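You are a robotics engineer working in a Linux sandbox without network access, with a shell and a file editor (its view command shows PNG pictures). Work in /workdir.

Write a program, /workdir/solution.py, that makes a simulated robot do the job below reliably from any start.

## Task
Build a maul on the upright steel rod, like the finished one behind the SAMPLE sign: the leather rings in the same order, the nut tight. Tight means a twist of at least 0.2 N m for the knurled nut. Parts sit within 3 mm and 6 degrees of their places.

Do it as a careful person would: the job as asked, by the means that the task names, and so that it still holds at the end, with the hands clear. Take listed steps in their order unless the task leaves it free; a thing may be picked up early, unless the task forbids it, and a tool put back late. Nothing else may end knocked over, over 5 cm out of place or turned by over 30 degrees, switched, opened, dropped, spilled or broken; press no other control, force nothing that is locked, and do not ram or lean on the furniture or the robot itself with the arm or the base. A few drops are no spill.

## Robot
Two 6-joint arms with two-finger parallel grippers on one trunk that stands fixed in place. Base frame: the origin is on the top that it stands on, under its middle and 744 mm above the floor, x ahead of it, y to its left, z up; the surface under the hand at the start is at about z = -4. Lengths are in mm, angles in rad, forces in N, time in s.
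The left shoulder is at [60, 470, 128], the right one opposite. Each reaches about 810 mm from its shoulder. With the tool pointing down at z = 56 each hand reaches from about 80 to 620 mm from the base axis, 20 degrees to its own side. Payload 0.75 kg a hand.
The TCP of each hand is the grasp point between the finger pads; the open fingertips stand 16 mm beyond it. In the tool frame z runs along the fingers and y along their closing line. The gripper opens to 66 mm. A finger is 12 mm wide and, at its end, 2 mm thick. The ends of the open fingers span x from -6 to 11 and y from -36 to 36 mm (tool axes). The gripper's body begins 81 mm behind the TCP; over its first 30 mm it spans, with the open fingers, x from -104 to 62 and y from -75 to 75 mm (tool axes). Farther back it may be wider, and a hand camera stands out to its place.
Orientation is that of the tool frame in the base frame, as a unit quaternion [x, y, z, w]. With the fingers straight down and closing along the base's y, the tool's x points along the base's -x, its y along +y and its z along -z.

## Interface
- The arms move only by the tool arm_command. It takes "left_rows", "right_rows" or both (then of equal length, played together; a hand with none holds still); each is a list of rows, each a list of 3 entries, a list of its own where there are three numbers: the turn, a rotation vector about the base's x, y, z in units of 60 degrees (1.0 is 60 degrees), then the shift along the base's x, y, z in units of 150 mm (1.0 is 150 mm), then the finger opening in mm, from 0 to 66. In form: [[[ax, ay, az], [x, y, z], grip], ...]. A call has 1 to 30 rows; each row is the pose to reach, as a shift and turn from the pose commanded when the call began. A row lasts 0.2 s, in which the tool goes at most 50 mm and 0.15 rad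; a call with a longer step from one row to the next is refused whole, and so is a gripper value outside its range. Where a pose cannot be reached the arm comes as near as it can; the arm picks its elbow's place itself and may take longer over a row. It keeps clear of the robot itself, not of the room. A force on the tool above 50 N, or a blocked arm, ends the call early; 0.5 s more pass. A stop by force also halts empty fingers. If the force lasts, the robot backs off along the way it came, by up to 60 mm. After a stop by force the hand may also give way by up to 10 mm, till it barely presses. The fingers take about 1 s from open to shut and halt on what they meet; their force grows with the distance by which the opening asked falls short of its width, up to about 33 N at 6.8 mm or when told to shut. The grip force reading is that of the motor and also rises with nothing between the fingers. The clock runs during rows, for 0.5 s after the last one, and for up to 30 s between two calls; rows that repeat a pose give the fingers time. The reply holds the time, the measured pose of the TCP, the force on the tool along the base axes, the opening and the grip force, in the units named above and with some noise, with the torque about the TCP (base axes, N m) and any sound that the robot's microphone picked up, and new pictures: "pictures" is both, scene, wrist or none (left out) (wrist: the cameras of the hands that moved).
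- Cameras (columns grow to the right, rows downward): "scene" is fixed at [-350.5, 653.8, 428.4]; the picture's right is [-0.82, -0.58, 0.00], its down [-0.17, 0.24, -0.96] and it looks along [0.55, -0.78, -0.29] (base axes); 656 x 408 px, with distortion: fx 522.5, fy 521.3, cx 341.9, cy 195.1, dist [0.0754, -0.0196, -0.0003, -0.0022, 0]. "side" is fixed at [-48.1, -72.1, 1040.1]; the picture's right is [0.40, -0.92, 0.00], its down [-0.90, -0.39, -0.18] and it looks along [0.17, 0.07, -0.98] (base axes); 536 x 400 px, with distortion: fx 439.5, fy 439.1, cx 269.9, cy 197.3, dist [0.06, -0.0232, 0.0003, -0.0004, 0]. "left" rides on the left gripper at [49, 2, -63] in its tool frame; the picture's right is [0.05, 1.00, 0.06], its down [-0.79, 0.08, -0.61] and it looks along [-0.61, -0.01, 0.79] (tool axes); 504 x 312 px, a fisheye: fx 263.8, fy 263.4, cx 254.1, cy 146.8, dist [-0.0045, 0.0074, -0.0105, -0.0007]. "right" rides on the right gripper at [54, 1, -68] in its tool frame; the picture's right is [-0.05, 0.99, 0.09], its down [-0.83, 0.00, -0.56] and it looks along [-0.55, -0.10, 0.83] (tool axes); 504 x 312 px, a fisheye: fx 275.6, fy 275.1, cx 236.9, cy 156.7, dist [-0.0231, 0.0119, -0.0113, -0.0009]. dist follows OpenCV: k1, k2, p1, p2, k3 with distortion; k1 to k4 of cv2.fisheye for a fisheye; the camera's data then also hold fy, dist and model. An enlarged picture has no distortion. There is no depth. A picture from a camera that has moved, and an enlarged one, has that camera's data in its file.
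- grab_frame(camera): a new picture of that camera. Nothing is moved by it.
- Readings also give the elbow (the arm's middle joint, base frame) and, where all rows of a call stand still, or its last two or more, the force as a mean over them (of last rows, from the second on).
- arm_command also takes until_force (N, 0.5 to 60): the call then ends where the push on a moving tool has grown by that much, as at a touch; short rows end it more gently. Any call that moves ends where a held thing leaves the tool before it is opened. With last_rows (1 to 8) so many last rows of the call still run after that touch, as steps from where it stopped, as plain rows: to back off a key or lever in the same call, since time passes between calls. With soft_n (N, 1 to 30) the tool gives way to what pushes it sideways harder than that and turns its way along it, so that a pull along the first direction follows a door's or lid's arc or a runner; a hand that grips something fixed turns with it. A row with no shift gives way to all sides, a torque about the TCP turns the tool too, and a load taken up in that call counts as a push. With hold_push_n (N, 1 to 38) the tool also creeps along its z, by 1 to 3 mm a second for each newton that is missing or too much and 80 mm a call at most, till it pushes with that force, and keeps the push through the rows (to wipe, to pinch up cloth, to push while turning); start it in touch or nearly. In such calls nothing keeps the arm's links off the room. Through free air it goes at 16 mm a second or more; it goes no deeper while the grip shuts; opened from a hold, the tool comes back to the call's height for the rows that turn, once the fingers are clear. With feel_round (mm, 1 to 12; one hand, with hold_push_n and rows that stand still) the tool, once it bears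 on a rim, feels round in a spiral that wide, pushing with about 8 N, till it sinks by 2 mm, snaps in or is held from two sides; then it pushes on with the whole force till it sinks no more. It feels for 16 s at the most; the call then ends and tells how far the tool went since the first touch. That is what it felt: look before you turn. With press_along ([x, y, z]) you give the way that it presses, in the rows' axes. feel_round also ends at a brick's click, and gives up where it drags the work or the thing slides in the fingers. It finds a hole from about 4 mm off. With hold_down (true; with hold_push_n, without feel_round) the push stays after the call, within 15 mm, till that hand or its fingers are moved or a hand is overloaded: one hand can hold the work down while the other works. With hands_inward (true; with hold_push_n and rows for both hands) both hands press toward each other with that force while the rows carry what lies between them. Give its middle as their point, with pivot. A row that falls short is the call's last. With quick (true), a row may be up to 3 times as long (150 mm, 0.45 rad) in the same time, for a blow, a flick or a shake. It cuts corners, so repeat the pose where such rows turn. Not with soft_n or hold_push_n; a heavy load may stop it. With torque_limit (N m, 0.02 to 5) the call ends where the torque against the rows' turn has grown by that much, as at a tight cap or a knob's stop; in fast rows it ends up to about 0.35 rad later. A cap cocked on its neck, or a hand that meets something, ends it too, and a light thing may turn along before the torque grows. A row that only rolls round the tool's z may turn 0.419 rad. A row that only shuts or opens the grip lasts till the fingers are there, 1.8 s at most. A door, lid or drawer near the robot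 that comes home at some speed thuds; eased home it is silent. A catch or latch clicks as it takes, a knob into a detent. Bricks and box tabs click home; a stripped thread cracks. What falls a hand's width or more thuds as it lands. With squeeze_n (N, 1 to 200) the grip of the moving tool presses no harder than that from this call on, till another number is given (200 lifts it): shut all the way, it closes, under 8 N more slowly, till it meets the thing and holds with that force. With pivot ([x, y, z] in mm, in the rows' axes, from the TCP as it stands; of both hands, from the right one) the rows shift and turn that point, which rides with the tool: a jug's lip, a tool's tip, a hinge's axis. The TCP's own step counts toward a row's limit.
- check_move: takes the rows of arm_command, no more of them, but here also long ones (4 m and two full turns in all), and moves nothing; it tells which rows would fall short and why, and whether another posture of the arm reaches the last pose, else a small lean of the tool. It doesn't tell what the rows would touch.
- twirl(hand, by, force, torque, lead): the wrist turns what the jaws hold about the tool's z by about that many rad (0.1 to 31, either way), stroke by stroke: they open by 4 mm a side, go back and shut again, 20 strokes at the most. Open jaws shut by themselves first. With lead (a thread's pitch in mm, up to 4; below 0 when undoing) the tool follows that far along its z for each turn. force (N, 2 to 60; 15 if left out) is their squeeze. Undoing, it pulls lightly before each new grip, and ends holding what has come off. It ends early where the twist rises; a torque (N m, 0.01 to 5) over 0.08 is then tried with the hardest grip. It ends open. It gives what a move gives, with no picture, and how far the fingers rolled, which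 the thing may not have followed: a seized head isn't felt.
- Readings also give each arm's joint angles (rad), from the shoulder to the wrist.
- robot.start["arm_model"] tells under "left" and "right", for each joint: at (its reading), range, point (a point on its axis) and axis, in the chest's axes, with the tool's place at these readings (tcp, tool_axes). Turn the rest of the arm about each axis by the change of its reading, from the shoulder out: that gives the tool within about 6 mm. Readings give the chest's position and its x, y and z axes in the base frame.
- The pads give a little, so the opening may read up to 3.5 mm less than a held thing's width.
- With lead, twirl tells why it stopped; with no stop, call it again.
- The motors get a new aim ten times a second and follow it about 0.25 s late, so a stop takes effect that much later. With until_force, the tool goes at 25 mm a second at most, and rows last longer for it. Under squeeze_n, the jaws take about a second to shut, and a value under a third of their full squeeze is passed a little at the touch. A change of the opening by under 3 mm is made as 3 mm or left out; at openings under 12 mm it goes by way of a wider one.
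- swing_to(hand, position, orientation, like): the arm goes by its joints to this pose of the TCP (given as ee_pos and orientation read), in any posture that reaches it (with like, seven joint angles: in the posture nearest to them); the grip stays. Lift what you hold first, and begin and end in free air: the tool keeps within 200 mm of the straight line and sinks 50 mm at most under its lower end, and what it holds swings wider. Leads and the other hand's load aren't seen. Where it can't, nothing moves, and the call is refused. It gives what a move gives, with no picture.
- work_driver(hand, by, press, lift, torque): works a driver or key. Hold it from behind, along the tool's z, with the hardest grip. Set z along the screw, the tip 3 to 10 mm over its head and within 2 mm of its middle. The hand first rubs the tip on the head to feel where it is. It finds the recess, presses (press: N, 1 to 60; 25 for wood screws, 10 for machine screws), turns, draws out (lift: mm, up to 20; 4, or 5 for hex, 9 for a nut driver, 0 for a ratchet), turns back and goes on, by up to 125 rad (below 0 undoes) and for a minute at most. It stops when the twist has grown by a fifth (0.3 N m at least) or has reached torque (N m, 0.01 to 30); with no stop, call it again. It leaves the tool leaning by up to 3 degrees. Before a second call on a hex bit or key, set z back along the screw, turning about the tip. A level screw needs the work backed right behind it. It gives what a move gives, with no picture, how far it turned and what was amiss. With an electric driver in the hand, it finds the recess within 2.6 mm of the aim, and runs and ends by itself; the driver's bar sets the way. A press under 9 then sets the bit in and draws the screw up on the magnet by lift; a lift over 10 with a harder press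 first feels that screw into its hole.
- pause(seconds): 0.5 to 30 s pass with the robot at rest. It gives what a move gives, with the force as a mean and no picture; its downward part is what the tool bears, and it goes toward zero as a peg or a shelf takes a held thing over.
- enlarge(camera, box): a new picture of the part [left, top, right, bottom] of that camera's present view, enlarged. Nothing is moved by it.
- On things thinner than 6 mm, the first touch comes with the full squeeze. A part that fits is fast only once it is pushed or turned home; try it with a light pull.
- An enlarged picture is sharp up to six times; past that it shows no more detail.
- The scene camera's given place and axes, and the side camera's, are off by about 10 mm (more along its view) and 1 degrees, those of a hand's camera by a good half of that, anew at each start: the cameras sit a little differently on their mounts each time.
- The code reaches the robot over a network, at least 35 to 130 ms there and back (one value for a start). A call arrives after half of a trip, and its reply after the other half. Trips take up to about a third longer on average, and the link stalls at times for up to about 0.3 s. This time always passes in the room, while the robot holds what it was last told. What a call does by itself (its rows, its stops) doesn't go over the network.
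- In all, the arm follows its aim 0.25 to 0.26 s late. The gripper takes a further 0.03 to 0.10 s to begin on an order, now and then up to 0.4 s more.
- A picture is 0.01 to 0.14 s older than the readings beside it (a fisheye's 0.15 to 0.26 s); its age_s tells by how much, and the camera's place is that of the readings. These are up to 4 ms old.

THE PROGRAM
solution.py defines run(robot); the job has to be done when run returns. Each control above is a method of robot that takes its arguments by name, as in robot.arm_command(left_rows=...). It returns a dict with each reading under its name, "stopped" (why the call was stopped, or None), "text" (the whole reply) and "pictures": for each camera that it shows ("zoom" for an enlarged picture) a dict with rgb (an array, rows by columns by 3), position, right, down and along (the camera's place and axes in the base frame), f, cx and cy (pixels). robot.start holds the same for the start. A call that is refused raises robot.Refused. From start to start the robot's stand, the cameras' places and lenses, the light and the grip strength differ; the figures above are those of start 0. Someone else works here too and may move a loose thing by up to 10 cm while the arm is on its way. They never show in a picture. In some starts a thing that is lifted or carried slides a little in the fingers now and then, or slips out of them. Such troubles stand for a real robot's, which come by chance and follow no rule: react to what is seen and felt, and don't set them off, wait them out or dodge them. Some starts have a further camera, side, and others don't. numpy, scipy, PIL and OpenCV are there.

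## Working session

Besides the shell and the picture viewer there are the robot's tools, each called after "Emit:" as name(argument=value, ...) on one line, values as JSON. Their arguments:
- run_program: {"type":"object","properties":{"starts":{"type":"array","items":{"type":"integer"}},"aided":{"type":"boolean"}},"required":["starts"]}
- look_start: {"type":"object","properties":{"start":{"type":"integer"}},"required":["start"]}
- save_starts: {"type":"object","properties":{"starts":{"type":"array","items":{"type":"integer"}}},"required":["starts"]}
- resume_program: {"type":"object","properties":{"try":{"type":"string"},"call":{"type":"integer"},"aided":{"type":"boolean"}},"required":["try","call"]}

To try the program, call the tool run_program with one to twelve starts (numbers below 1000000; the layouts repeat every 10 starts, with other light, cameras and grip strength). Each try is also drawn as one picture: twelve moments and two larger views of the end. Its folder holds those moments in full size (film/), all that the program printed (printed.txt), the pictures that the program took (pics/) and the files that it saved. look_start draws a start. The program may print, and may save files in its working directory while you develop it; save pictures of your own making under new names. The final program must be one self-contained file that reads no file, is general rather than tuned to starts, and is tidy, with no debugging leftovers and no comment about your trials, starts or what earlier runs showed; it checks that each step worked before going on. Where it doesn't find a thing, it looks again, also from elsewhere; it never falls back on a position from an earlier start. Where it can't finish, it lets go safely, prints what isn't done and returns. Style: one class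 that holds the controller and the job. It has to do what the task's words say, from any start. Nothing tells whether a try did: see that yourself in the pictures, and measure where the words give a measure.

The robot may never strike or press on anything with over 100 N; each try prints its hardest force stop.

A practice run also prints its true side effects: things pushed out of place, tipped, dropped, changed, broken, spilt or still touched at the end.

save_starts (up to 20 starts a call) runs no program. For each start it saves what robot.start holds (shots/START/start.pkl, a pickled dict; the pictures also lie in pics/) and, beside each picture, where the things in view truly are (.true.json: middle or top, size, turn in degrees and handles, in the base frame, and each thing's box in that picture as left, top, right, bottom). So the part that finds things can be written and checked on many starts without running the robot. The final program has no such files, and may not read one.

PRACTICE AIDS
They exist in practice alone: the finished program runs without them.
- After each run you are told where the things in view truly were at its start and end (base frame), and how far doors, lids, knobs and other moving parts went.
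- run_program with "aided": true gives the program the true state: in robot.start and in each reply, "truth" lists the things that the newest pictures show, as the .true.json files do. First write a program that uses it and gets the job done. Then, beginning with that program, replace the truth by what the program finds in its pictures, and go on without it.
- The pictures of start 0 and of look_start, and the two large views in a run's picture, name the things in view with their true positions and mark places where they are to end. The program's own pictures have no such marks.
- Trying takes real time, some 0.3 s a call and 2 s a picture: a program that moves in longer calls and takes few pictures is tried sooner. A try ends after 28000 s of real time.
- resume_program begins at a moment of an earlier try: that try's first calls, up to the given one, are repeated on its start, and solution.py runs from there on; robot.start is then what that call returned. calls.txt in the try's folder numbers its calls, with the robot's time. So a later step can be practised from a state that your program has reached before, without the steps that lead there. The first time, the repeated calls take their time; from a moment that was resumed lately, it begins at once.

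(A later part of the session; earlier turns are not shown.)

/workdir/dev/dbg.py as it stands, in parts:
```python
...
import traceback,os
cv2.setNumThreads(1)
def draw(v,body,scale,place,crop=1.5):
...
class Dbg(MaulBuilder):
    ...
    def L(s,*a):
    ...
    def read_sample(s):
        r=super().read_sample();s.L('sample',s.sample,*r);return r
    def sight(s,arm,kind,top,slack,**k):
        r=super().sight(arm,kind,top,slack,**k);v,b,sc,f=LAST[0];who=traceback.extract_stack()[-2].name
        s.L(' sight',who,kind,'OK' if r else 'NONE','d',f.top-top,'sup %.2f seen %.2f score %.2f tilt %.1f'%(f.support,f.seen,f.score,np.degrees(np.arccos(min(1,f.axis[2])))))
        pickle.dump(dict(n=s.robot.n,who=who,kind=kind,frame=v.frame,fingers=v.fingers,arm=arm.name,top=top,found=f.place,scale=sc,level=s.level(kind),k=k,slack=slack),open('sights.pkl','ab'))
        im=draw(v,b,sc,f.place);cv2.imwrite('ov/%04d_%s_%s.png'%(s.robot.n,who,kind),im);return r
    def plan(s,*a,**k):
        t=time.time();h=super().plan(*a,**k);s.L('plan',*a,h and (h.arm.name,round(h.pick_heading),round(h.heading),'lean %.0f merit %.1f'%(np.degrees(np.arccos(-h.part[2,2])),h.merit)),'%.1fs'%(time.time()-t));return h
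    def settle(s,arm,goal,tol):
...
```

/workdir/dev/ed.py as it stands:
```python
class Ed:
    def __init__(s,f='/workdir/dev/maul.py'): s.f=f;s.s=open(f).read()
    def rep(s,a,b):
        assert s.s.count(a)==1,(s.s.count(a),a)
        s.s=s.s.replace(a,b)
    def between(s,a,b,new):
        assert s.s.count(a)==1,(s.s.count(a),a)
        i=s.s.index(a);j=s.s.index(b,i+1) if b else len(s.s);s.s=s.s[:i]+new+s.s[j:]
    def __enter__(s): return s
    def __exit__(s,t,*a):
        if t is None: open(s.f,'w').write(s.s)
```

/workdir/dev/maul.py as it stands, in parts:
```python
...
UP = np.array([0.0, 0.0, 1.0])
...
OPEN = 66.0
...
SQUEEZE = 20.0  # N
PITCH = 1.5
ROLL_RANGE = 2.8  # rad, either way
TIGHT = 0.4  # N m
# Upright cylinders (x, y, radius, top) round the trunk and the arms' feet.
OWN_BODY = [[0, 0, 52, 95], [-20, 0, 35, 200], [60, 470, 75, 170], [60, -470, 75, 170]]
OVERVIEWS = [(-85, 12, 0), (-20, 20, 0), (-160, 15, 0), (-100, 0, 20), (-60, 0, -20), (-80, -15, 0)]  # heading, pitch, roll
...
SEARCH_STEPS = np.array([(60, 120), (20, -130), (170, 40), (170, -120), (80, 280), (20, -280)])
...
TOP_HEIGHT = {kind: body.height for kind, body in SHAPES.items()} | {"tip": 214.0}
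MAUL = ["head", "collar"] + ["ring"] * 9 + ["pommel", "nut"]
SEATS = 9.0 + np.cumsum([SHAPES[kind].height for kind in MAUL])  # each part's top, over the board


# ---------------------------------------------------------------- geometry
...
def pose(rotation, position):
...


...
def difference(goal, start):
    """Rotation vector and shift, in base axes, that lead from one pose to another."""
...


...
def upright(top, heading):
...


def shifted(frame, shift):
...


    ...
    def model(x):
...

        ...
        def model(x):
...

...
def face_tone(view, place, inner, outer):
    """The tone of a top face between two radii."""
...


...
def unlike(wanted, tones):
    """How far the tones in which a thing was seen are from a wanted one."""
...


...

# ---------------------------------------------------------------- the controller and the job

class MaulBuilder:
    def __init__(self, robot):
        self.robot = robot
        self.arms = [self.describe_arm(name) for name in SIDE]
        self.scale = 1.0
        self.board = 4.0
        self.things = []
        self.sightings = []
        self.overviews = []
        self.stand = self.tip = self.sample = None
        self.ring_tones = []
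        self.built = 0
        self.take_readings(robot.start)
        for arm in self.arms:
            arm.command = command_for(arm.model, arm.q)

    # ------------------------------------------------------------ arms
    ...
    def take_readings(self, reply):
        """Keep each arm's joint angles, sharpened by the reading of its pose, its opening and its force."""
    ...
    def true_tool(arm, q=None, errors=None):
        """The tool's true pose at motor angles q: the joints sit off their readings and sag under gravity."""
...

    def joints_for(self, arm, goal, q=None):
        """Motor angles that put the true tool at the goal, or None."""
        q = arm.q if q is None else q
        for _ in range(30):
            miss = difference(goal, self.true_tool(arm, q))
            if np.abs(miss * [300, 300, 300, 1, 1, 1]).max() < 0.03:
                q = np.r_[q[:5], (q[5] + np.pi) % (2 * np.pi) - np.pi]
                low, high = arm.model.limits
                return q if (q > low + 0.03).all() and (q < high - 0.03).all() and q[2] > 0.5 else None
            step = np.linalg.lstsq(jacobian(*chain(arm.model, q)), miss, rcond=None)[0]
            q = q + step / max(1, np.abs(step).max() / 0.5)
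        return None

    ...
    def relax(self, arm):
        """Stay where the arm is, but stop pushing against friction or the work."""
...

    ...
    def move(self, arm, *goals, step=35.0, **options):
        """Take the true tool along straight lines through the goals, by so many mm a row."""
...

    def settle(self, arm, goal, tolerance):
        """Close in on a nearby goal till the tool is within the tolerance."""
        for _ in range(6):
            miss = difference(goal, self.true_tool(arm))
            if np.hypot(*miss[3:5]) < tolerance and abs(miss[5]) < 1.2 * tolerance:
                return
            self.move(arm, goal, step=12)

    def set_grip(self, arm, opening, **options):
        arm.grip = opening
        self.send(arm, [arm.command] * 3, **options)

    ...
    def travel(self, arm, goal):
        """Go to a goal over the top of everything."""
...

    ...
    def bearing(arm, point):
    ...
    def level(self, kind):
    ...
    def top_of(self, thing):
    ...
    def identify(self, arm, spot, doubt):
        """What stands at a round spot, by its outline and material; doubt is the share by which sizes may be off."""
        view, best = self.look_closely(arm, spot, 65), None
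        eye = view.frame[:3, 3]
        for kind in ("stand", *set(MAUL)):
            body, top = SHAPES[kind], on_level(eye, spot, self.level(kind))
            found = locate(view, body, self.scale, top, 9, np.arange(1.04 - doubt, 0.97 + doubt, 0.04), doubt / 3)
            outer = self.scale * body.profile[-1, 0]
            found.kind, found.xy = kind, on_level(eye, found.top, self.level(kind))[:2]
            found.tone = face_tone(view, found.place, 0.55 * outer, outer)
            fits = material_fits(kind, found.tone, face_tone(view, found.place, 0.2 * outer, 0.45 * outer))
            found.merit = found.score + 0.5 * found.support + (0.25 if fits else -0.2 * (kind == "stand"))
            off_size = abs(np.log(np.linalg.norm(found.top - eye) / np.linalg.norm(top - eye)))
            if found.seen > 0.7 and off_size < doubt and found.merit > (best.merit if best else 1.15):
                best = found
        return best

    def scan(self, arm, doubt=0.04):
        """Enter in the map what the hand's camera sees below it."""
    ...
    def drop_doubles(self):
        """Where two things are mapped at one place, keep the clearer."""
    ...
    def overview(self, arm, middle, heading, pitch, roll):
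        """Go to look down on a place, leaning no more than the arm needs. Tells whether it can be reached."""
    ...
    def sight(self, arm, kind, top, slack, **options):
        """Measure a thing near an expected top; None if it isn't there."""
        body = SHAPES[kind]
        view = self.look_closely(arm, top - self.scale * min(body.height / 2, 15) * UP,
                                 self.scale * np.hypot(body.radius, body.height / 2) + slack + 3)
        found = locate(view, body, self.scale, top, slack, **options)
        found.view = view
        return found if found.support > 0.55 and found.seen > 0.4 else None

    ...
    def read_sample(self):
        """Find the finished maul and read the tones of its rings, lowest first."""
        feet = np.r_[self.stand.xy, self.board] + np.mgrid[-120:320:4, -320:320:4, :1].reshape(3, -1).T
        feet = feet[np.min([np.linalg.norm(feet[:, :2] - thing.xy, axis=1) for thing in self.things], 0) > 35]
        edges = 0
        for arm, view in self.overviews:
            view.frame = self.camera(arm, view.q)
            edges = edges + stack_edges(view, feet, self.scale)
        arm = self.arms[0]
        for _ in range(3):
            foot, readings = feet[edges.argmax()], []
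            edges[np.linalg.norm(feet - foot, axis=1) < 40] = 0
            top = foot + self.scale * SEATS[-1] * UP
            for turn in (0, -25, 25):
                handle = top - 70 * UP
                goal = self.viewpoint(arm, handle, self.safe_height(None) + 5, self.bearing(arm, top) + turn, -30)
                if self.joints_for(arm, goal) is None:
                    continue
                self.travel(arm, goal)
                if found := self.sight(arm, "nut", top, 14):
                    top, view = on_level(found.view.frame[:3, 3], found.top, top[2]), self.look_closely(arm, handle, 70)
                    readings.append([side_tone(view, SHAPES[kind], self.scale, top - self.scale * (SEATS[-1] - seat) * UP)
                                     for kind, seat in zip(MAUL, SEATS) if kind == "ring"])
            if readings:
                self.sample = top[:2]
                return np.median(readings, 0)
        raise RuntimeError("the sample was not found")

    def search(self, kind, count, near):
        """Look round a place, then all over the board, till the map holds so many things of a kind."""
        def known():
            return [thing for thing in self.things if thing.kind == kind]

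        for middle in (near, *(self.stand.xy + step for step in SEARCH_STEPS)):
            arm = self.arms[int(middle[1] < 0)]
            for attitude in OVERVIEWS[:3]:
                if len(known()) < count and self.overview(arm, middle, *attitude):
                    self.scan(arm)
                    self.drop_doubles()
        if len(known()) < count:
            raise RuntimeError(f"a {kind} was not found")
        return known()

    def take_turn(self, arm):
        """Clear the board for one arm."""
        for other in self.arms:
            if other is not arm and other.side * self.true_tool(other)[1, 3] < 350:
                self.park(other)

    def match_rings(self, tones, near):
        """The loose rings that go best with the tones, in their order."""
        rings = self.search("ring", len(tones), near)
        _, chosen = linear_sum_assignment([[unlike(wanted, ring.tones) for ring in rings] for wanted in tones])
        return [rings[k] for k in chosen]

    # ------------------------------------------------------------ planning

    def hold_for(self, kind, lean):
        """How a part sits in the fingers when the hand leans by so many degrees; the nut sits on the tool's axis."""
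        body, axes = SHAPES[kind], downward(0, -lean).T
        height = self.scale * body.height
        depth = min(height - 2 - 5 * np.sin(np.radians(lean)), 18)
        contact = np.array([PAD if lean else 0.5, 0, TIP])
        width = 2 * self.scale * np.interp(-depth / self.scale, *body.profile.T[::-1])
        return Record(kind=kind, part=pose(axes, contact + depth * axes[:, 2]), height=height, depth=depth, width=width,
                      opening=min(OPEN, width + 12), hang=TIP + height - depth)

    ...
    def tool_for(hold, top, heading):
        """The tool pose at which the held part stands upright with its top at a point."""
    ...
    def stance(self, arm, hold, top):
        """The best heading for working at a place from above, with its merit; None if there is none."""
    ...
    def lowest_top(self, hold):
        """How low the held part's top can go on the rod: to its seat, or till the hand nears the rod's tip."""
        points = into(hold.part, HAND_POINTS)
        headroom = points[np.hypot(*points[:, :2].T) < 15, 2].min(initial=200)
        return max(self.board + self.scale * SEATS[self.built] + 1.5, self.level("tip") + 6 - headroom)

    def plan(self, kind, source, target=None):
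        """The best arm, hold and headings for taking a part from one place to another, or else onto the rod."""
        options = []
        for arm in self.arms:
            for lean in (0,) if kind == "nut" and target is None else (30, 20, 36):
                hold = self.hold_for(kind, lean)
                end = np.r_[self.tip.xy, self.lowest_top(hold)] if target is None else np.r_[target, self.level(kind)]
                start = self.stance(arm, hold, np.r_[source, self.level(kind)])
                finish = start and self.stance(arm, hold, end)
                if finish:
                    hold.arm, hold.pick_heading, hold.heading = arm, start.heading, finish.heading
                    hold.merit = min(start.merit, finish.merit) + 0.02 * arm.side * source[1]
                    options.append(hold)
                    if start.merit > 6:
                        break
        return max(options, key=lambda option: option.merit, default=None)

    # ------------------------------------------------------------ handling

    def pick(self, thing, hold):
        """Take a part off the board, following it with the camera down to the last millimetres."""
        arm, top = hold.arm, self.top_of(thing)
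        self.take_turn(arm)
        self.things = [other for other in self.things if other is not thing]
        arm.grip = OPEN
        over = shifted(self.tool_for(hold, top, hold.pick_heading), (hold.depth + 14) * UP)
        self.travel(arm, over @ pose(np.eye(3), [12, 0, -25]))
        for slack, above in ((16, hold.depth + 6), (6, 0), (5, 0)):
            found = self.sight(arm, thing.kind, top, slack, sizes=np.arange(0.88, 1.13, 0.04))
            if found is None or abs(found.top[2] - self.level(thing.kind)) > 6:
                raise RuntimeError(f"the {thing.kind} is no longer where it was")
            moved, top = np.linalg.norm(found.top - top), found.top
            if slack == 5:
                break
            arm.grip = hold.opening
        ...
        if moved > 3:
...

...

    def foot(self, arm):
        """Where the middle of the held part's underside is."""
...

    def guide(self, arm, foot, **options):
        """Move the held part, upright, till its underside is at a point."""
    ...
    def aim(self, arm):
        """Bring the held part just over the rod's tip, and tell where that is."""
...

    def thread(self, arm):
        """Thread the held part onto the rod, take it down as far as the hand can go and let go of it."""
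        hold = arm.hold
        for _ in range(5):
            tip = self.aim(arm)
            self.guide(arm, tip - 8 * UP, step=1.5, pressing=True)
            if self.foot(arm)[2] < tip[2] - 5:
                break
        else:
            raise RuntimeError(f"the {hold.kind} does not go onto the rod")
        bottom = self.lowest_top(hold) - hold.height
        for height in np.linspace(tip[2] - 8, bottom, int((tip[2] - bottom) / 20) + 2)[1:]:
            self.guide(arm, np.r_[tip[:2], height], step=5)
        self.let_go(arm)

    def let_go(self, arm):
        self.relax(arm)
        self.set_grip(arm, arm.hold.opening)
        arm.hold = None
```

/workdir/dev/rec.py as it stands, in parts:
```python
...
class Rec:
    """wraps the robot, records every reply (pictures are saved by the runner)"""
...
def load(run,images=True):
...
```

```bash
cd /workdir/dev && python3 - <<'E'
from ed import Ed
with Ed() as e:
    e.rep('''TIGHT = 0.4  # N m
''','''TIGHT = 0.26  # N m, with the wrist's own friction
TRIES = 5
''')
    e.rep('''# each part's top, over the board
''','''# each part's top, over the board
RESTS = np.r_[SEATS[:-1], TOP_HEIGHT["tip"] + 11]  # and where it comes to rest when it is threaded on
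''')
    e.rep('and q[2] > 0.5 else None','and q[2] > 0.4 else None')
    e.between('    def settle(self','    def set_grip(self','''    def settle(self, arm, goal, tolerance):
        """Close in on a nearby goal till the tool is within the tolerance."""
        for count in range(6):
            miss = difference(goal, self.true_tool(arm))
            if np.hypot(*miss[3:5]) < tolerance and abs(miss[5]) < 1.2 * tolerance:
                return
            if count > 1 and np.linalg.norm(miss[3:]) > 4.5:
                raise RuntimeError(f"something is in the {arm.name} hand's way")
            self.move(arm, goal, step=12)

''')
    e.rep('''        """Find the finished maul and read the tones of its rings, lowest first."""''','''        """Find the finished maul, read its rings from the side and pair each with the loose ring most like it."""''')
    e.rep('''            if readings:
                self.sample = top[:2]
                return np.median(readings, 0)
        raise RuntimeError("the sample was not found")
''','''            if readings:
                break
        else:
            raise RuntimeError("the sample was not found")
        self.sample = top[:2]
        rings = self.search(lambda thing: thing.kind == "ring", MAUL.count("ring"), self.stand.xy + SEARCH_STEPS[0])
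        _, paired = linear_sum_assignment([[unlike(side, ring.tones) for ring in rings] for side in np.median(readings, 0)])
        self.ring_tones = [np.median(rings[k].tones, 0) for k in paired]
''')
    e.between('    def search(self','    def take_turn(self','''    def search(self, wanted, count, near):
        """Look round a place, then all over the board, till the map holds so many wanted things."""
        for middle in (near, *(self.stand.xy + step for step in SEARCH_STEPS)):
            arm = self.arms[int(middle[1] < 0)]
            for attitude in OVERVIEWS[:3]:
                if sum(map(wanted, self.things)) < count and self.overview(arm, middle, *attitude):
                    self.scan(arm)
                    self.drop_doubles()
        if sum(map(wanted, self.things)) < count:
            raise RuntimeError("a part was not found")
        return list(filter(wanted, self.things))

''')
    e.between('    def match_rings(self','    # ------------------------------------------------------------ planning','''    def comes_next(self, thing):
        """Whether a thing is of the kind, and a ring of the colour, that goes onto the rod next."""
        if thing.kind != MAUL[self.built] or thing.kind != "ring":
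            return thing.kind == MAUL[self.built]
        gaps = [unlike(wanted, thing.tones) for wanted in self.ring_tones]
        return gaps[self.built - MAUL.index("ring")] < min(gaps) + 0.07

''')
    e.rep('''        """How a part sits in the fingers when the hand leans by so many degrees; the nut sits on the tool's axis."""''','''        """How a part sits in the fingers of a hand that leans by so many degrees; an upright hand is to turn it."""''')
    e.rep("depth = min(height - 2 - 5 * np.sin(np.radians(lean)), 18)","depth = min(height - 2 - 5 * np.sin(np.radians(lean)), 18) if lean else height - 5")
    e.rep("self.scale * SEATS[self.built] + 1.5","self.scale * RESTS[self.built] + 1.5")
    e.between('    def plan(self','    # ------------------------------------------------------------ handling','''    def plan(self, things):
        """Which of the things to take to the rod: the best arm, hold and headings."""
        options = []
        for arm, thing in ((arm, thing) for arm in self.arms for thing in things):
            for lean in (30, 20, 36):
                hold = self.hold_for(thing.kind, lean)
                start = self.stance(arm, hold, self.top_of(thing))
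                finish = start and self.stance(arm, hold, np.r_[self.tip.xy, self.lowest_top(hold)])
                if finish:
                    hold.arm, hold.thing, hold.pick_heading, hold.heading = arm, thing, start.heading, finish.heading
                    hold.merit = min(start.merit, finish.merit) + 0.02 * arm.side * thing.xy[1]
                    options.append(hold)
                    if start.merit > 6:
                        break
        if not options:
            self.things = [other for other in self.things if not self.comes_next(other)]
            raise RuntimeError(f"no hand can get at the {things[0].kind}")
        return max(options, key=lambda option: option.merit)

''')
    e.between('    def pick(self','    def foot(self','''    def pick(self, hold):
        """Take a part off the board, following it with the camera down to the last millimetres."""
        arm, top = hold.arm, self.top_of(hold.thing)
        self.take_turn(arm)
        self.things = [other for other in self.things if other is not hold.thing]
        arm.grip = OPEN
        over = shifted(self.tool_for(hold, top, hold.pick_heading), (hold.depth + 14) * UP)
        self.travel(arm, over @ pose(np.eye(3), [12, 0, -25]))
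        for slack, above in ((16, hold.depth + 6), (6, 0), (5, None)):
            found = self.sight(arm, hold.kind, top, slack, sizes=np.arange(0.88, 1.13, 0.04))
            if found is None or abs(found.top[2] - self.level(hold.kind)) > 7 or slack > 6 and not self.comes_next(found):
                raise RuntimeError(f"the {hold.kind} is no longer where it was")
            moved, top = np.linalg.norm(found.top - top), found.top
            if above is not None:
                arm.grip = hold.opening
                self.settle(arm, shifted(self.tool_for(hold, top, hold.pick_heading), above * UP), 2 if above else 1.2)
        if moved > 3:
            raise RuntimeError(f"the {hold.kind} has moved")
        hold.source, hold.part = top, np.linalg.inv(self.true_tool(arm)) @ upright(top, hold.pick_heading)
        hold.part[1, 3] = 0
        self.take_hold(arm, hold, SQUEEZE)
        self.move(arm, shifted(self.true_tool(arm), 25 * UP), step=10)
        self.measure_hold(arm)

    def take_hold(self, arm, hold, squeeze):
        arm.hold = hold
        self.set_grip(arm, 0, squeeze_n=squeeze)
        if not self.holds(arm):
            raise RuntimeError(f"the fingers missed the {hold.kind}")

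    @staticmethod
    def holds(arm):
        return arm.hold is not None and -6 < arm.opening - arm.hold.width < 3

    def let_go(self, arm):
        self.relax(arm)
        self.set_grip(arm, arm.hold.opening)
        arm.hold = None

    def measure_hold(self, arm):
        """See how the part sits in the fingers now."""
        hold, tool = arm.hold, self.true_tool(arm)
        expected = tool @ hold.part
        for slack, lean in ((6, 0.05), (12, 0.3), (6, 0.1)) if self.holds(arm) else ():
            if found := self.sight(arm, hold.kind, expected[:3, 3], slack, lean=lean, axes=expected[:3, :3]):
                turned, expected = np.linalg.norm(found.axis - expected[:3, 2]), found.place
                if turned < 0.06:
                    hold.part = np.linalg.inv(tool) @ found.place
                    return
        raise RuntimeError(f"the {hold.kind} has slipped")

''')
    e.between('    def thread(self',None,'''    def thread(self, arm):
        """Thread the held part onto the rod and take it down as far as the hand can go."""
        hold = arm.hold
        push, entered = (7, 1.2) if hold.kind == "nut" else (8, 5)
        for _ in range(4):
            tip = self.aim(arm)
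            self.guide(arm, tip - push * UP, step=1.5, pressing=True)
            if self.foot(arm)[2] < tip[2] - entered:
                break
        else:
            self.guide(arm, tip + 20 * UP, step=10)
            raise RuntimeError(f"the {hold.kind} does not go onto the rod")
        first, last = tip[2] - push, self.lowest_top(hold) - hold.height
        for height in np.linspace(first, last, int(np.ceil((first - last) / 25)) + 1)[1:]:
            self.guide(arm, np.r_[tip[:2], height], step=5)

    def on_rod(self, arm):
        """Whether the hand has brought its part to the rod's tip or farther."""
        offset = self.foot(arm) - self.top_of(self.tip)
        return np.hypot(*offset[:2]) < 8 and offset[2] < 14

    def check_seat(self, hold):
        """See that a part that was let go on the rod sits in its place."""
        arm, top = hold.arm, np.r_[self.tip.xy, self.board + self.scale * RESTS[self.built]]
        release = self.tool_for(hold, np.r_[self.tip.xy, self.lowest_top(hold)], hold.heading)
        for back in (0, 30, 70):
            goal = release @ pose(np.eye(3), [0, 0, -back])
            if np.linalg.norm(difference(goal, self.true_tool(arm))[3:]) > 8:
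                self.move(arm, goal, step=12)
            found = self.sight(arm, hold.kind, top, 5)
            if found and abs(on_level_with(found.view.frame[:3, 3], found.top, top) - top[2]) < 4:
                return
        raise RuntimeError(f"the {hold.kind} does not sit in its place")

    def grip_nut(self, arm, top, wrist):
        """Turn the open hand to a wrist angle, centre it on the nut by sight and grip. Gives the nut's top."""
        hold = self.hold_for("nut", 0)
        self.relax(arm)
        self.roll(arm, wrist - arm.q[5])
        found = self.sight(arm, "nut", top, 7, sizes=np.arange(0.88, 1.13, 0.04))
        if found is None:
            raise RuntimeError("the nut is out of sight")
        heading = np.degrees(np.arctan2(*-self.true_tool(arm)[1::-1, 0]))
        self.settle(arm, self.tool_for(hold, found.top, heading), 1.1)
        self.take_hold(arm, hold, 200)
        return found.top

    def wrench(self, arm):
        """Turn the gripped nut on in small steps; gives the highest twist that it withstood."""
        twists = []
        while len(twists) < 9 and max(twists, default=0) < 0.45:
            self.roll(arm, 0.09, pace=0.05)
            twists.append(arm.twist)
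        return max(twists)

    # ------------------------------------------------------------ the job

    def add_part(self):
        """Take the next part to the rod and leave it in its place."""
        hold = self.plan(self.search(self.comes_next, 1, self.last_place))
        try:
            self.pick(hold)
            self.thread(hold.arm)
        except RuntimeError:
            self.last_place = self.true_tool(hold.arm)[:2, 3]
            if hold.arm.hold is None or not self.on_rod(hold.arm):
                raise
        self.let_go(hold.arm)
        self.check_seat(hold)
        self.built += 1

    def tighten(self):
        """Run the nut down stroke by stroke, till it has withstood the twist of a tight nut in two grips."""
        hold, top = self.hold_for("nut", 0), np.r_[self.tip.xy, self.board + self.scale * (SEATS[-1] + RESTS[-1]) / 2]
        arm = min(self.arms, key=lambda arm: np.linalg.norm(top - arm.model.points[0]))
        self.take_turn(arm)
        arm.grip = hold.opening
        self.travel(arm, self.tool_for(hold, top + 22 * UP, self.bearing(arm, top)))
        seated, withstood = False, 0
        for _ in range(14):
            top = self.grip_nut(arm, top, -0.5 if seated else -ROLL_RANGE)
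            gap = top[2] - self.board - self.scale * SEATS[-1]
            if seated:
                twist_met = self.wrench(arm)
                seated, withstood = twist_met > 0.15, withstood + (twist_met > TIGHT)
            else:
                self.move(arm, shifted(self.true_tool(arm), -0.7 * UP), pressing=True)
                stop = self.roll(arm, ROLL_RANGE - arm.q[5], lead=PITCH, torque_limit=0.12)
                seated = bool(stop) or arm.twist > 0.15
            self.let_go(arm)
            if withstood > 1 and gap < 3:
                self.tight = True
                return
        raise RuntimeError("the nut does not come tight on the pommel")

    def free_hands(self):
        """Put a held part back where it was taken, and open the fingers."""
        for arm in (arm for arm in self.arms if arm.hold):
            try:
                if self.holds(arm) and not self.on_rod(arm):
                    goal = self.tool_for(arm.hold, arm.hold.source + UP, arm.hold.pick_heading)
                    self.travel(arm, shifted(goal, 20 * UP))
                    self.move(arm, goal, step=5, pressing=True)
            except self.setbacks as setback:
                print(f"Setback: {setback}.")
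            self.let_go(arm)

    def clear_away(self):
        for arm in self.arms:
            self.take_turn(arm)

    def persist(self, step):
        """Do a step, again after a setback; tells whether it worked in the end."""
        for self.attempt in range(TRIES):
            try:
                step()
                return True
            except self.setbacks as setback:
                print(f"Setback: {setback}.")
                self.free_hands()
        return False

    def build(self):
        steps = [self.survey, self.read_sample, *[self.add_part] * len(MAUL), self.tighten]
        done = all(self.persist(step) for step in steps)
        self.persist(self.clear_away)
        if done:
            print("The maul is built and its nut is tight.")
        else:
            print(f"Not done: {len(MAUL) - self.built} parts are missing on the rod, and the nut is not known to be tight.")


def run(robot):
    MaulBuilder(robot).build()
''')
    e.rep('''        self.built = 0
''','''        self.built = 0
        self.attempt = 0
        self.last_place = np.array([200.0, 0.0])
        self.setbacks = (RuntimeError, robot.Refused)
''')
    e.rep("                self.tight = True\n","")
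    e.rep('''

# ---------------------------------------------------------------- the controller and the job
''','''

def on_level_with(eye, point, foot):
    """The height at which the line of sight through a point passes the vertical over a foot point."""
    return eye[2] + (point[2] - eye[2]) * np.hypot(*(foot - eye)[:2]) / np.hypot(*(point - eye)[:2])


# ---------------------------------------------------------------- the controller and the job
''')
    e.rep('''        found.view = view
''','''        outer = self.scale * body.profile[-1, 0]
        found.view, found.kind, found.tones = view, kind, [face_tone(view, found.place, 0.55 * outer, outer)]
''')
with Ed('/workdir/dev/dbg.py') as e:
    e.rep("r=super().read_sample();s.L('sample',s.sample,*r);return r","super().read_sample();s.L('sample',s.sample,*s.ring_tones)")
    e.rep("s.L('plan',*a,h and","s.L('plan',s.built,h.kind,h.thing.xy,h and")
    e.rep("f.axis[2])))))","f.axis[2])))),f.tones[0] if who=='pick' and kind=='ring' else '')")
    e.rep("    G=[]\n","""    G=[]
    def roll(s,a,angle,*x,**k):
        p=s.true_tool(a)[:3,3];q=a.q.copy();r=super().roll(a,angle,*x,**k)
        if abs(angle)<.1: s.G.append('T%.2f'%a.twist)
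        else: s.L(' roll %.2f got %.2f'%(angle,a.q[5]-q[5]),'d',s.true_tool(a)[:3,3]-p,'F',a.force,'T %.2f'%a.twist,a.opening)
        return r
    def grip_nut(s,*a):
        t=super().grip_nut(*a);s.L(' nut gap %.2f'%(t[2]-s.board-s.scale*SEATS[-1]),s.robot.last[a[0].name+'_grip_force']);return t
    def persist(s,step):
        def f():
            s.L('STEP',step.__name__,s.built,'attempt',s.attempt,'real %.0f'%(time.time()-T0))
            r,sb=s.robot,s.setbacks;s.robot=s.setbacks=None;ov=s.overviews
            if step.__name__ not in('read_sample',): s.overviews=[]
            pickle.dump(s,open('state_%d.pkl'%r.n,'wb'));s.robot,s.setbacks,s.overviews=r,sb,ov
            try: step()
            except Exception as e: s.L('SETBACK',repr(e),[x.name for x in traceback.extract_tb(e.__traceback__)]);raise
        return super().persist(f)
""")
    e.rep("cv2.setNumThreads(1)","cv2.setNumThreads(1);T0=time.time()")
    e.s+='''def restore(robot,f):
    b=pickle.load(open(f,'rb'));b.robot=Rec(robot);b.setbacks=(RuntimeError,robot.Refused);os.makedirs('ov',exist_ok=True);b.take_readings(robot.start);return b
'''
E
sed -i 's/on_level_with/height_over/g' maul.py
cd /workdir && cat > solution.py <<'E'
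import sys; sys.path.insert(0,'/workdir/dev')
from dbg import *
def run(robot):
    Dbg(robot).build()
E
python3 -c "import solution"; python3 -m pyflakes dev/maul.py 2>&1 | head; df -h /workdir | tail -1; du -sh runs
```

```text
python3.13: No module named pyflakes
/dev/vda        252G  3.4G   78G   5% /
724M	runs
```

Emit:
run_program(starts=[43,46], aided=true)

```text
start 43: the program ran to its end; ended at 762 s after 853 calls; force stops 0; side effects: the hand isn't clear of maul nut; picture: runs/020_start43/film.png
truly, at the start (base frame, mm): maul head middle [222.0, -178.0, 44.0], turned -96.0 degrees; brass collar middle [130.0, -121.0, 14.0], turned -27.0 degrees; black leather ring middle [269.0, 222.0, 12.0], turned 160.0 degrees; tan leather ring middle [342.0, 258.0, 12.0], turned -105.0 degrees; undyed leather ring middle [339.0, 202.0, 12.0], turned 125.0 degrees; undyed leather ring middle [218.0, 230.0, 12.0], turned -64.0 degrees; tan leather ring middle [332.0, 142.0, 12.0], turned -156.0 degrees; black leather ring middle [269.0, 308.0, 12.0], turned 108.0 degrees; tan leather ring middle [202.0, 302.0, 12.0], turned -112.0 degrees; tan leather ring middle [190.0, 166.0, 12.0], turned -57.0 degrees; black leather ring middle [270.0, 169.0, 12.0], turned 50.0 degrees; steel pommel middle [156.0, -53.0, 11.0], turned -151.0 degrees; knurled nut middle [230.0, -56.0, 14.0], turned -168.0 degrees; blue flannel middle [318.0, 488.0, 17.0], its own corners [[364.0, 472.0, -3.0], [301.0, 412.0, 5.0], [216.0, 455.0, -1.0], [344.0, 583.0, -3.0]], 23% lying open; granite stamping slab middle [435.0, -481.0, 22.0], turned -96.0 degrees; rolled hide middle [628.0, 447.0, 35.0], turned -171.0 degrees
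truly, at the end (base frame, mm): maul head middle [193.0, 61.0, 52.0], turned -80.0 degrees; brass collar middle [192.0, 62.0, 98.0], turned -16.0 degrees; black leather ring middle [193.0, 61.0, 170.0], turned 148.0 degrees; tan leather ring middle [193.0, 62.0, 124.0], turned -125.0 degrees; undyed leather ring middle [193.0, 62.0, 147.0], turned 112.0 degrees; undyed leather ring middle [193.0, 62.0, 135.0], turned -94.0 degrees; tan leather ring middle [193.0, 61.0, 194.0], turned 166.0 degrees; black leather ring middle [193.0, 62.0, 112.0], turned 58.0 degrees; tan leather ring middle [193.0, 62.0, 159.0], turned -105.0 degrees; tan leather ring middle [193.0, 62.0, 182.0], turned -47.0 degrees; black leather ring middle [194.0, 61.0, 206.0], turned 49.0 degrees; steel pommel middle [194.0, 62.0, 216.0], turned -152.0 degrees; knurled nut middle [193.0, 62.0, 239.0], turned -157.0 degrees; maul rod middle [193.0, 62.0, 121.0], turned -100.0 degrees; finished maul middle [343.0, -30.0, 123.0], turned -100.0 degrees; maul job board middle [267.0, 49.0, 13.0], turned -100.0 degrees
Setback: the rod's tip was not found.
Setback: the right hand was stopped: stopped in row 6 (right hand): the held thing left the tool; the commanded pose is now the measured one.
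Setback: the left hand cannot reach [191.  63. 250.].
Setback: the left hand cannot reach [192.  62. 272.].
Setback: the left hand cannot reach [192.  62. 272.].
Setback: the left hand cannot reach [192.  62. 272.].
Setback: the left hand cannot reach [192.  62. 272.].
Setback: the left hand cannot reach [192.  62. 272.].
Setback: the left hand cannot reach [192.  62. 272.].
Setback: the left hand cannot reach [192.  62. 272.].
Setback: the left hand cannot reach [192.  62. 272.].
Setback: the left hand cannot reach [192.  62. 272.].
Not done: 0 parts are missing on the rod, and the nut is not known to be tight.

start 46: the program ran to its end; ended at 767 s after 706 calls; force stops 0; side effects: none; picture: runs/020_start46/film.png
truly, at the start (base frame, mm): maul head middle [165.0, -283.0, 34.0], turned -171.0 degrees; brass collar middle [102.0, -245.0, 7.0], turned 158.0 degrees; black leather ring middle [236.0, 123.0, 5.0], turned 98.0 degrees; tan leather ring middle [160.0, 148.0, 5.0], turned 144.0 degrees; undyed leather ring middle [291.0, 141.0, 5.0], turned 23.0 degrees; undyed leather ring middle [271.0, 6.0, 5.0], turned 12.0 degrees; tan leather ring middle [222.0, 63.0, 5.0], turned 152.0 degrees; black leather ring middle [213.0, 11.0, 5.0], turned -135.0 degrees; tan leather ring middle [290.0, 52.0, 5.0], turned -95.0 degrees; tan leather ring middle [147.0, 100.0, 5.0], turned -61.0 degrees; black leather ring middle [149.0, 38.0, 5.0], turned 167.0 degrees; steel pommel middle [89.0, -168.0, 4.0], turned -87.0 degrees; knurled nut middle [168.0, -175.0, 7.0], turned -172.0 degrees; finished maul middle [274.0, -159.0, 106.0], turned -102.0 degrees; maul rod middle [140.0, -70.0, 105.0], turned -102.0 degrees; maul job board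 middle [207.0, -84.0, 6.0], turned -102.0 degrees
truly, at the end (base frame, mm): maul head middle [140.0, -70.0, 42.0], turned -143.0 degrees; brass collar middle [141.0, -70.0, 83.0], turned 165.0 degrees; black leather ring middle [141.0, -70.0, 96.0], turned 59.0 degrees; tan leather ring middle [140.0, -70.0, 107.0], turned 144.0 degrees; undyed leather ring middle [140.0, -70.0, 117.0], turned 5.0 degrees; undyed leather ring middle [140.0, -70.0, 128.0], turned 20.0 degrees; tan leather ring middle [141.0, -70.0, 139.0], turned 132.0 degrees; black leather ring middle [141.0, -70.0, 182.0], turned -155.0 degrees; tan leather ring middle [140.0, -69.0, 160.0], turned -123.0 degrees; tan leather ring middle [140.0, -70.0, 171.0], turned -57.0 degrees; black leather ring middle [141.0, -69.0, 150.0], turned 156.0 degrees; steel pommel middle [140.0, -70.0, 192.0], turned -76.0 degrees; knurled nut middle [140.0, -70.0, 203.0], turned 96.0 degrees; blue flannel middle [273.0, 353.0, 11.0], its own corners [[318.0, 335.0, -9.0], [253.0, 278.0, -1.0], [171.0, 323.0, -7.0], [303.0, 447.0, -9.0]], 23% lying open; finished maul middle [274.0, -159.0, 106.0], turned -102.0 degrees; maul rod middle [140.0, -70.0, 105.0], turned -105.0 degrees
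Setback: the head is no longer where it was.
The maul is built and its nut is tight.
```

```bash
cd /workdir; for r in runs/020_*; do echo $r; grep -E "STEP|SETBACK|TEXT|board" $r/dbg.txt | cut -c1-200 | tail -40; cat $r/printed.txt | tail -12; done
```

```text
runs/020_start43
[239 117] STEP survey 0 attempt 1 real 199
[486 254] board 5.1 scale 1.0716 tip [190.96  62.8 ] ring(329,143)x6 collar(130,-121)x6 ring(188,167)x6 head(223,-177)x6 nut(228,-55)x4 ring(339,259)x6 ring(266,222)x6 ring(267,169)x6 ring(216,231)x6 
[486 254] STEP read_sample 0 attempt 0 real 420
[495 272] STEP add_part 0 attempt 0 real 444
[522 314] STEP add_part 1 attempt 0 real 496
[532 328] TEXT stopped in row 6 (right hand): the held thing left the tool; the commanded pose is now the measured one
[532 328] SETBACK RuntimeError('the right hand was stopped: stopped in row 6 (right hand): the held thing left the tool; the commanded pose is now the measured one') ['f', 'add_part', 'thread', 'aim',
[534 331] STEP add_part 1 attempt 1 real 513
[577 372] STEP add_part 2 attempt 0 real 574
[603 414] STEP add_part 3 attempt 0 real 630
[627 451] STEP add_part 4 attempt 0 real 683
[650 485] STEP add_part 5 attempt 0 real 732
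[673 518] STEP add_part 6 attempt 0 real 793
[696 552] STEP add_part 7 attempt 0 real 858
[730 597] STEP add_part 8 attempt 0 real 942
[753 628] STEP add_part 9 attempt 0 real 983
[774 656] STEP add_part 10 attempt 0 real 1040
[794 683] STEP add_part 11 attempt 0 real 1101
[815 711] STEP add_part 12 attempt 0 real 1164
[837 739] STEP tighten 13 attempt 0 real 1215
[852 762] TEXT left hand out of reach, approached as far as the arm can: row 1 (row 1: joint 6 at its end (1 is at the shoulder); short by 1.0 mm and 0.209 rad)
[853 762] SETBACK RuntimeError('the left hand cannot reach [191.  63. 250.]') ['f', 'tighten', 'grip_nut', 'grip_nut', 'settle', 'settle', 'move']
[853 762] STEP tighten 13 attempt 1 real 1263
[853 762] SETBACK RuntimeError('the left hand cannot reach [192.  62. 272.]') ['f', 'tighten', 'travel', 'move']
[853 762] STEP tighten 13 attempt 2 real 1263
[853 762] SETBACK RuntimeError('the left hand cannot reach [192.  62. 272.]') ['f', 'tighten', 'travel', 'move']
[853 762] STEP tighten 13 attempt 3 real 1263
[853 762] SETBACK RuntimeError('the left hand cannot reach [192.  62. 272.]') ['f', 'tighten', 'travel', 'move']
[853 762] STEP tighten 13 attempt 4 real 1263
[853 762] SETBACK RuntimeError('the left hand cannot reach [192.  62. 272.]') ['f', 'tighten', 'travel', 'move']
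[853 762] STEP clear_away 13 attempt 0 real 1263
[853 762] SETBACK RuntimeError('the left hand cannot reach [192.  62. 272.]') ['f', 'clear_away', 'take_turn', 'park', 'travel', 'move']
[853 762] STEP clear_away 13 attempt 1 real 1263
[853 762] SETBACK RuntimeError('the left hand cannot reach [192.  62. 272.]') ['f', 'clear_away', 'take_turn', 'park', 'travel', 'move']
[853 762] STEP clear_away 13 attempt 2 real 1263
[853 762] SETBACK RuntimeError('the left hand cannot reach [192.  62. 272.]') ['f', 'clear_away', 'take_turn', 'park', 'travel', 'move']
[853 762] STEP clear_away 13 attempt 3 real 1263
[853 762] SETBACK RuntimeError('the left hand cannot reach [192.  62. 272.]') ['f', 'clear_away', 'take_turn', 'park', 'travel', 'move']
[853 762] STEP clear_away 13 attempt 4 real 1263
[853 762] SETBACK RuntimeError('the left hand cannot reach [192.  62. 272.]') ['f', 'clear_away', 'take_turn', 'park', 'travel', 'move']
Setback: the right hand was stopped: stopped in row 6 (right hand): the held thing left the tool; the commanded pose is now the measured one.
Setback: the left hand cannot reach [191.  63. 250.].
Setback: the left hand cannot reach [192.  62. 272.].
Setback: the left hand cannot reach [192.  62. 272.].
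Setback: the left hand cannot reach [192.  62. 272.].
Setback: the left hand cannot reach [192.  62. 272.].
Setback: the left hand cannot reach [192.  62. 272.].
Setback: the left hand cannot reach [192.  62. 272.].
Setback: the left hand cannot reach [192.  62. 272.].
Setback: the left hand cannot reach [192.  62. 272.].
Setback: the left hand cannot reach [192.  62. 272.].
Not done: 0 parts are missing on the rod, and the nut is not known to be tight.
runs/020_start46
[0 0] STEP survey 0 attempt 0 real 0
[252 138] board -2.1 scale 0.9778 tip [139.92 -71.92] collar(99,-246)x6 head(162,-285)x5 nut(165,-177)x3 stand(139,-71)x12 ring(290,48)x5 ring(162,146)x6 ring(212,8)x5 ring(223,61)x4 ring(149,37)x6 ri
[252 138] STEP read_sample 0 attempt 0 real 225
[261 152] STEP add_part 0 attempt 0 real 241
[264 160] SETBACK RuntimeError('the head is no longer where it was') ['f', 'add_part', 'pick']
[264 160] STEP add_part 0 attempt 1 real 247
[306 205] STEP add_part 1 attempt 0 real 310
[332 242] STEP add_part 2 attempt 0 real 359
[364 289] STEP add_part 3 attempt 0 real 423
[388 326] STEP add_part 4 attempt 0 real 483
[415 364] STEP add_part 5 attempt 0 real 552
[442 400] STEP add_part 6 attempt 0 real 633
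[465 432] STEP add_part 7 attempt 0 real 686
[490 465] STEP add_part 8 attempt 0 real 752
[514 498] STEP add_part 9 attempt 0 real 813
[537 527] STEP add_part 10 attempt 0 real 875
[559 555] STEP add_part 11 attempt 0 real 927
[584 591] STEP add_part 12 attempt 0 real 989
[605 618] STEP tighten 13 attempt 0 real 1040
[674 729] TEXT stopped in row 3 (right hand): the torque grew by the amount asked; the commanded pose is now the measured one
[705 764] STEP clear_away 13 attempt 0 real 1636
Setback: the head is no longer where it was.
The maul is built and its nut is tight.
```

```bash
cd /workdir && r=runs/020_start43; grep -E "find_tip|scan|err" $r/dbg.txt | cut -c1-170; grep -A12 "STEP tighten 13 attempt 0" $r/dbg.txt | cut -c1-200 | head -6; python3 - <<'E'
import sys;sys.path.insert(0,'dev')
from rec import *
cs=load('runs/020_start43',False)
for c in cs[837:]:
    r=c['reply']
    if 'left_opening' in r: print(c['n'],r['left_joint angles'],r['left_ee_pos'],[len(v) for k,v in c['args'].items() if 'rows' in k])
E
```

```text
[23 10] scan left r1.42 n1.37 r1.34 r1.36 c1.49 p1.25 r1.33 r1.29 r1.21 r1.27 s1.37 things 11
[43 16] scan left r1.33 r1.32 r1.40 r1.34 r1.30 r1.29 r1.24 c1.29 r1.26 r1.28 s1.34 things 13
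[62 25] scan left r1.39 r1.34 r1.37 r1.37 r1.30 r1.29 r1.28 r1.27 r1.28 s1.32 things 13
[83 32] scan left p1.24 r1.39 r1.45 r1.46 r1.38 r1.36 n1.39 r1.41 r1.34 r1.32 r1.32 s1.36 things 13
[102 39] scan left r1.45 r1.38 r1.45 r1.40 r1.36 r1.40 r1.41 r1.35 r1.29 s1.39 things 13
[121 45] scan left r1.44 r1.44 r1.45 r1.39 r1.34 r1.41 r1.41 r1.34 r1.42 s1.38 things 13
[123 52]  sight find_tip tip OK d [ 0.76 -1.28  0.45] sup 0.95 seen 1.00 score 0.43 tilt 0.0 
[125 55]  sight find_tip tip OK d [-1.27  1.01  0.03] sup 0.93 seen 1.00 score 0.55 tilt 0.0 
[127 59]  sight find_tip tip OK d [ 0.72  0.03 -0.69] sup 0.98 seen 1.00 score 0.55 tilt 0.0 
[129 61]  sight find_tip tip OK d [ 0.58 -0.47 -0.41] sup 0.92 seen 1.00 score 0.47 tilt 0.0 
[131 65]  sight find_tip tip OK d [-0.46 -0.4  -0.25] sup 0.95 seen 1.00 score 0.61 tilt 0.0 
[133 68]  sight find_tip tip OK d [ 0.03 -0.22 -0.37] sup 0.94 seen 1.00 score 0.61 tilt 0.0 
[155 74] scan right r1.34 r1.41 r1.40 r1.20 n1.35 c1.45 p1.20 r1.39 r1.41 r1.39 s1.35 things 11
[170 82] scan right r1.39 h1.44 n1.38 c1.41 p1.23 s1.38 things 12
[190 91] scan right r1.39 r1.37 r1.35 n1.34 h1.44 c1.33 r1.36 p1.20 r1.29 r1.37 s1.41 things 12
[207 98] scan right r1.35 r1.35 h1.37 c1.28 n1.34 p1.22 r1.36 s1.40 things 13
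[223 105] scan right r1.36 c1.36 h1.39 p1.23 n1.39 r1.36 s1.39 things 13
[237 110] scan right h1.29 n1.38 c1.37 p1.24 s1.38 things 13
[239 117]  sight find_tip tip NONE d [ -6.52   5.32 -22.63] sup 0.52 seen 1.00 score 0.35 tilt 0.0 
[239 117] SETBACK RuntimeError("the rod's tip was not found") ['f', 'survey', 'survey', 'find_tip']
[263 124] scan left n1.38 r1.40 r1.39 c1.44 p1.20 r1.30 r1.28 r1.40 r1.25 h1.31 r1.20 s1.37 things 12
[283 132] scan left r1.38 r1.33 r1.40 r1.32 r1.25 n1.43 r1.25 r1.23 r1.29 r1.23 s1.21 things 14
[302 142] scan left r1.37 r1.42 r1.37 r1.36 r1.31 r1.30 r1.28 r1.20 r1.29 s1.33 things 14
[323 149] scan left p1.26 r1.43 r1.46 r1.39 r1.38 r1.37 n1.40 r1.36 r1.36 r1.34 r1.33 s1.39 things 14
[343 156] scan left r1.45 r1.44 r1.42 r1.33 r1.40 r1.33 r1.41 r1.34 r1.29 s1.38 n1.38 things 14
[362 163] scan left r1.43 r1.32 r1.44 r1.42 r1.41 r1.37 r1.40 r1.34 r1.42 s1.39 things 14
[364 170]  sight find_tip tip OK d [ 0.26 -0.52 -0.63] sup 0.95 seen 1.00 score 0.60 tilt 0.0 
[366 174]  sight find_tip tip OK d [-0.39 -0.25 -0.41] sup 0.91 seen 1.00 score 0.53 tilt 0.0 
[368 179]  sight find_tip tip OK d [ 0.63 -0.03 -0.56] sup 0.99 seen 1.00 score 0.56 tilt 0.0 
[370 182]  sight find_tip tip OK d [ 0.5  -0.32 -0.57] sup 0.93 seen 1.00 score 0.48 tilt 0.0 
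[372 186]  sight find_tip tip OK d [-0.29 -0.21 -0.41] sup 0.96 seen 1.00 score 0.59 tilt 0.0 
[374 189]  sight find_tip tip OK d [ 0.17 -0.2  -0.32] sup 0.95 seen 1.00 score 0.60 tilt 0.0 
[397 196] scan right r1.34 r1.37 r1.39 r1.22 n1.35 c1.45 r1.38 r1.37 p1.19 r1.37 h1.35 s1.38 things 12
[410 204] scan right h1.42 c1.43 n1.38 p1.22 things 12
[430 212] scan right r1.38 r1.33 r1.31 n1.33 h1.43 c1.35 r1.35 p1.20 r1.30 r1.34 s1.37 things 12
[447 220] scan right r1.34 n1.38 h1.38 c1.31 p1.18 r1.34 r1.37 s1.38 things 13
[463 226] scan right r1.38 h1.35 c1.40 p1.22 n1.37 r1.37 s1.39 things 13
[477 232] scan right h1.32 n1.37 p1.23 c1.37 s1.41 things 13
[479 239]  sight find_tip tip OK d [0.63 0.41 0.75] sup 0.98 seen 1.00 score 0.40 tilt 0.0 
[481 242]  sight find_tip tip OK d [-0.62  0.09  0.18] sup 0.96 seen 1.00 score 0.62 tilt 0.0 
[483 246]  sight find_tip tip OK d [ 0.32 -0.05  0.2 ] sup 0.90 seen 1.00 score 0.59 tilt 0.0 
[485 249]  sight find_tip tip OK d [-0.13  0.    0.02] sup 0.93 seen 1.00 score 0.53 tilt 0.0 
[486 254] left err [ 0.05 -0.51  0.35 -0.45  0.17 -1.46] lat med/max 0.17 3.43 tip lat [0.18 0.07 0.14 0.16 0.2  0.04 0.07 0.17 0.2  0.03 0.2  0.1 ] range [0.82 0.37 0.53
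[486 254] right err [ 0.9   0.35 -0.35 -0.91 -0.99 -2.67] lat med/max 0.21 0.7 tip lat [0.13 0.09 0.16 0.09] range [ 0.19  0.36  0.05 -0.02]
[553 334] scan right r1.36 r1.38 c1.36 r1.27 r1.39 n1.41 r1.36 p1.16 h1.18 r1.38 things 14
[837 739] STEP tighten 13 attempt 0 real 1215
[841 749]  roll -2.83 got 2.82 d [ 1.12 -1.86 -0.56] F [ 0.6 -3.2  2.5] T 0.01 41.8
[842 749]  sight grip_nut nut OK d [ 0.32 -0.02  3.29] sup 0.90 seen 1.00 score 0.55 tilt 0.0 
[845 753]  settle 3 [-0.14  0.01 -0.92] F [ 0.5  0.2 -2.2]
[846 754]  nut gap 7.58 33.2
     guide T-0.06
838 [0.775, -0.531, 0.0, 1.787, -0.094, 1.984, -0.716] [189.8, 367.0, 311.6] [16]
839 [1.258, 0.257, 0.0, 1.08, 0.007, 1.798, 0.026] [189.6, 63.1, 273.2] [12]
840 [1.258, 0.257, 0.0, 1.08, 0.007, 1.794, 0.026] [189.8, 62.7, 273.2] [2]
841 [1.257, 0.257, 0.0, 1.082, 0.009, 1.782, 2.847] [191.0, 60.8, 272.6] [9]
843 [1.257, 0.253, 0.0, 1.168, 0.007, 1.71, 2.847] [191.8, 59.2, 249.3] [4]
844 [1.26, 0.253, 0.0, 1.168, 0.007, 1.716, 2.848] [190.1, 59.9, 249.3] [3]
845 [1.26, 0.253, 0.0, 1.164, 0.007, 1.721, 2.848] [190.1, 60.5, 249.8] [3]
846 [1.26, 0.251, 0.0, 1.164, 0.005, 1.719, 2.848] [190.3, 60.3, 250.2] [3]
847 [1.262, 0.246, 0.0, 1.171, 0.005, 1.712, 2.848] [190.1, 60.5, 250.2] [3]
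848 [1.262, 0.246, 0.0, 1.171, 0.005, 1.712, 2.894] [190.1, 60.5, 250.2] [2]
849 [1.262, 0.246, 0.0, 1.173, 0.005, 1.709, 2.896] [190.1, 60.2, 250.2] [2]
850 [1.262, 0.246, 0.0, 1.173, 0.005, 1.709, 2.896] [190.2, 60.3, 250.2] [3]
851 [1.262, 0.246, 0.0, 1.173, 0.005, 1.702, 2.896] [190.6, 58.9, 250.1] [2]
852 [1.262, 0.246, 0.0, 1.175, 0.005, 1.7, 3.058] [190.6, 58.9, 249.4] [16]
```

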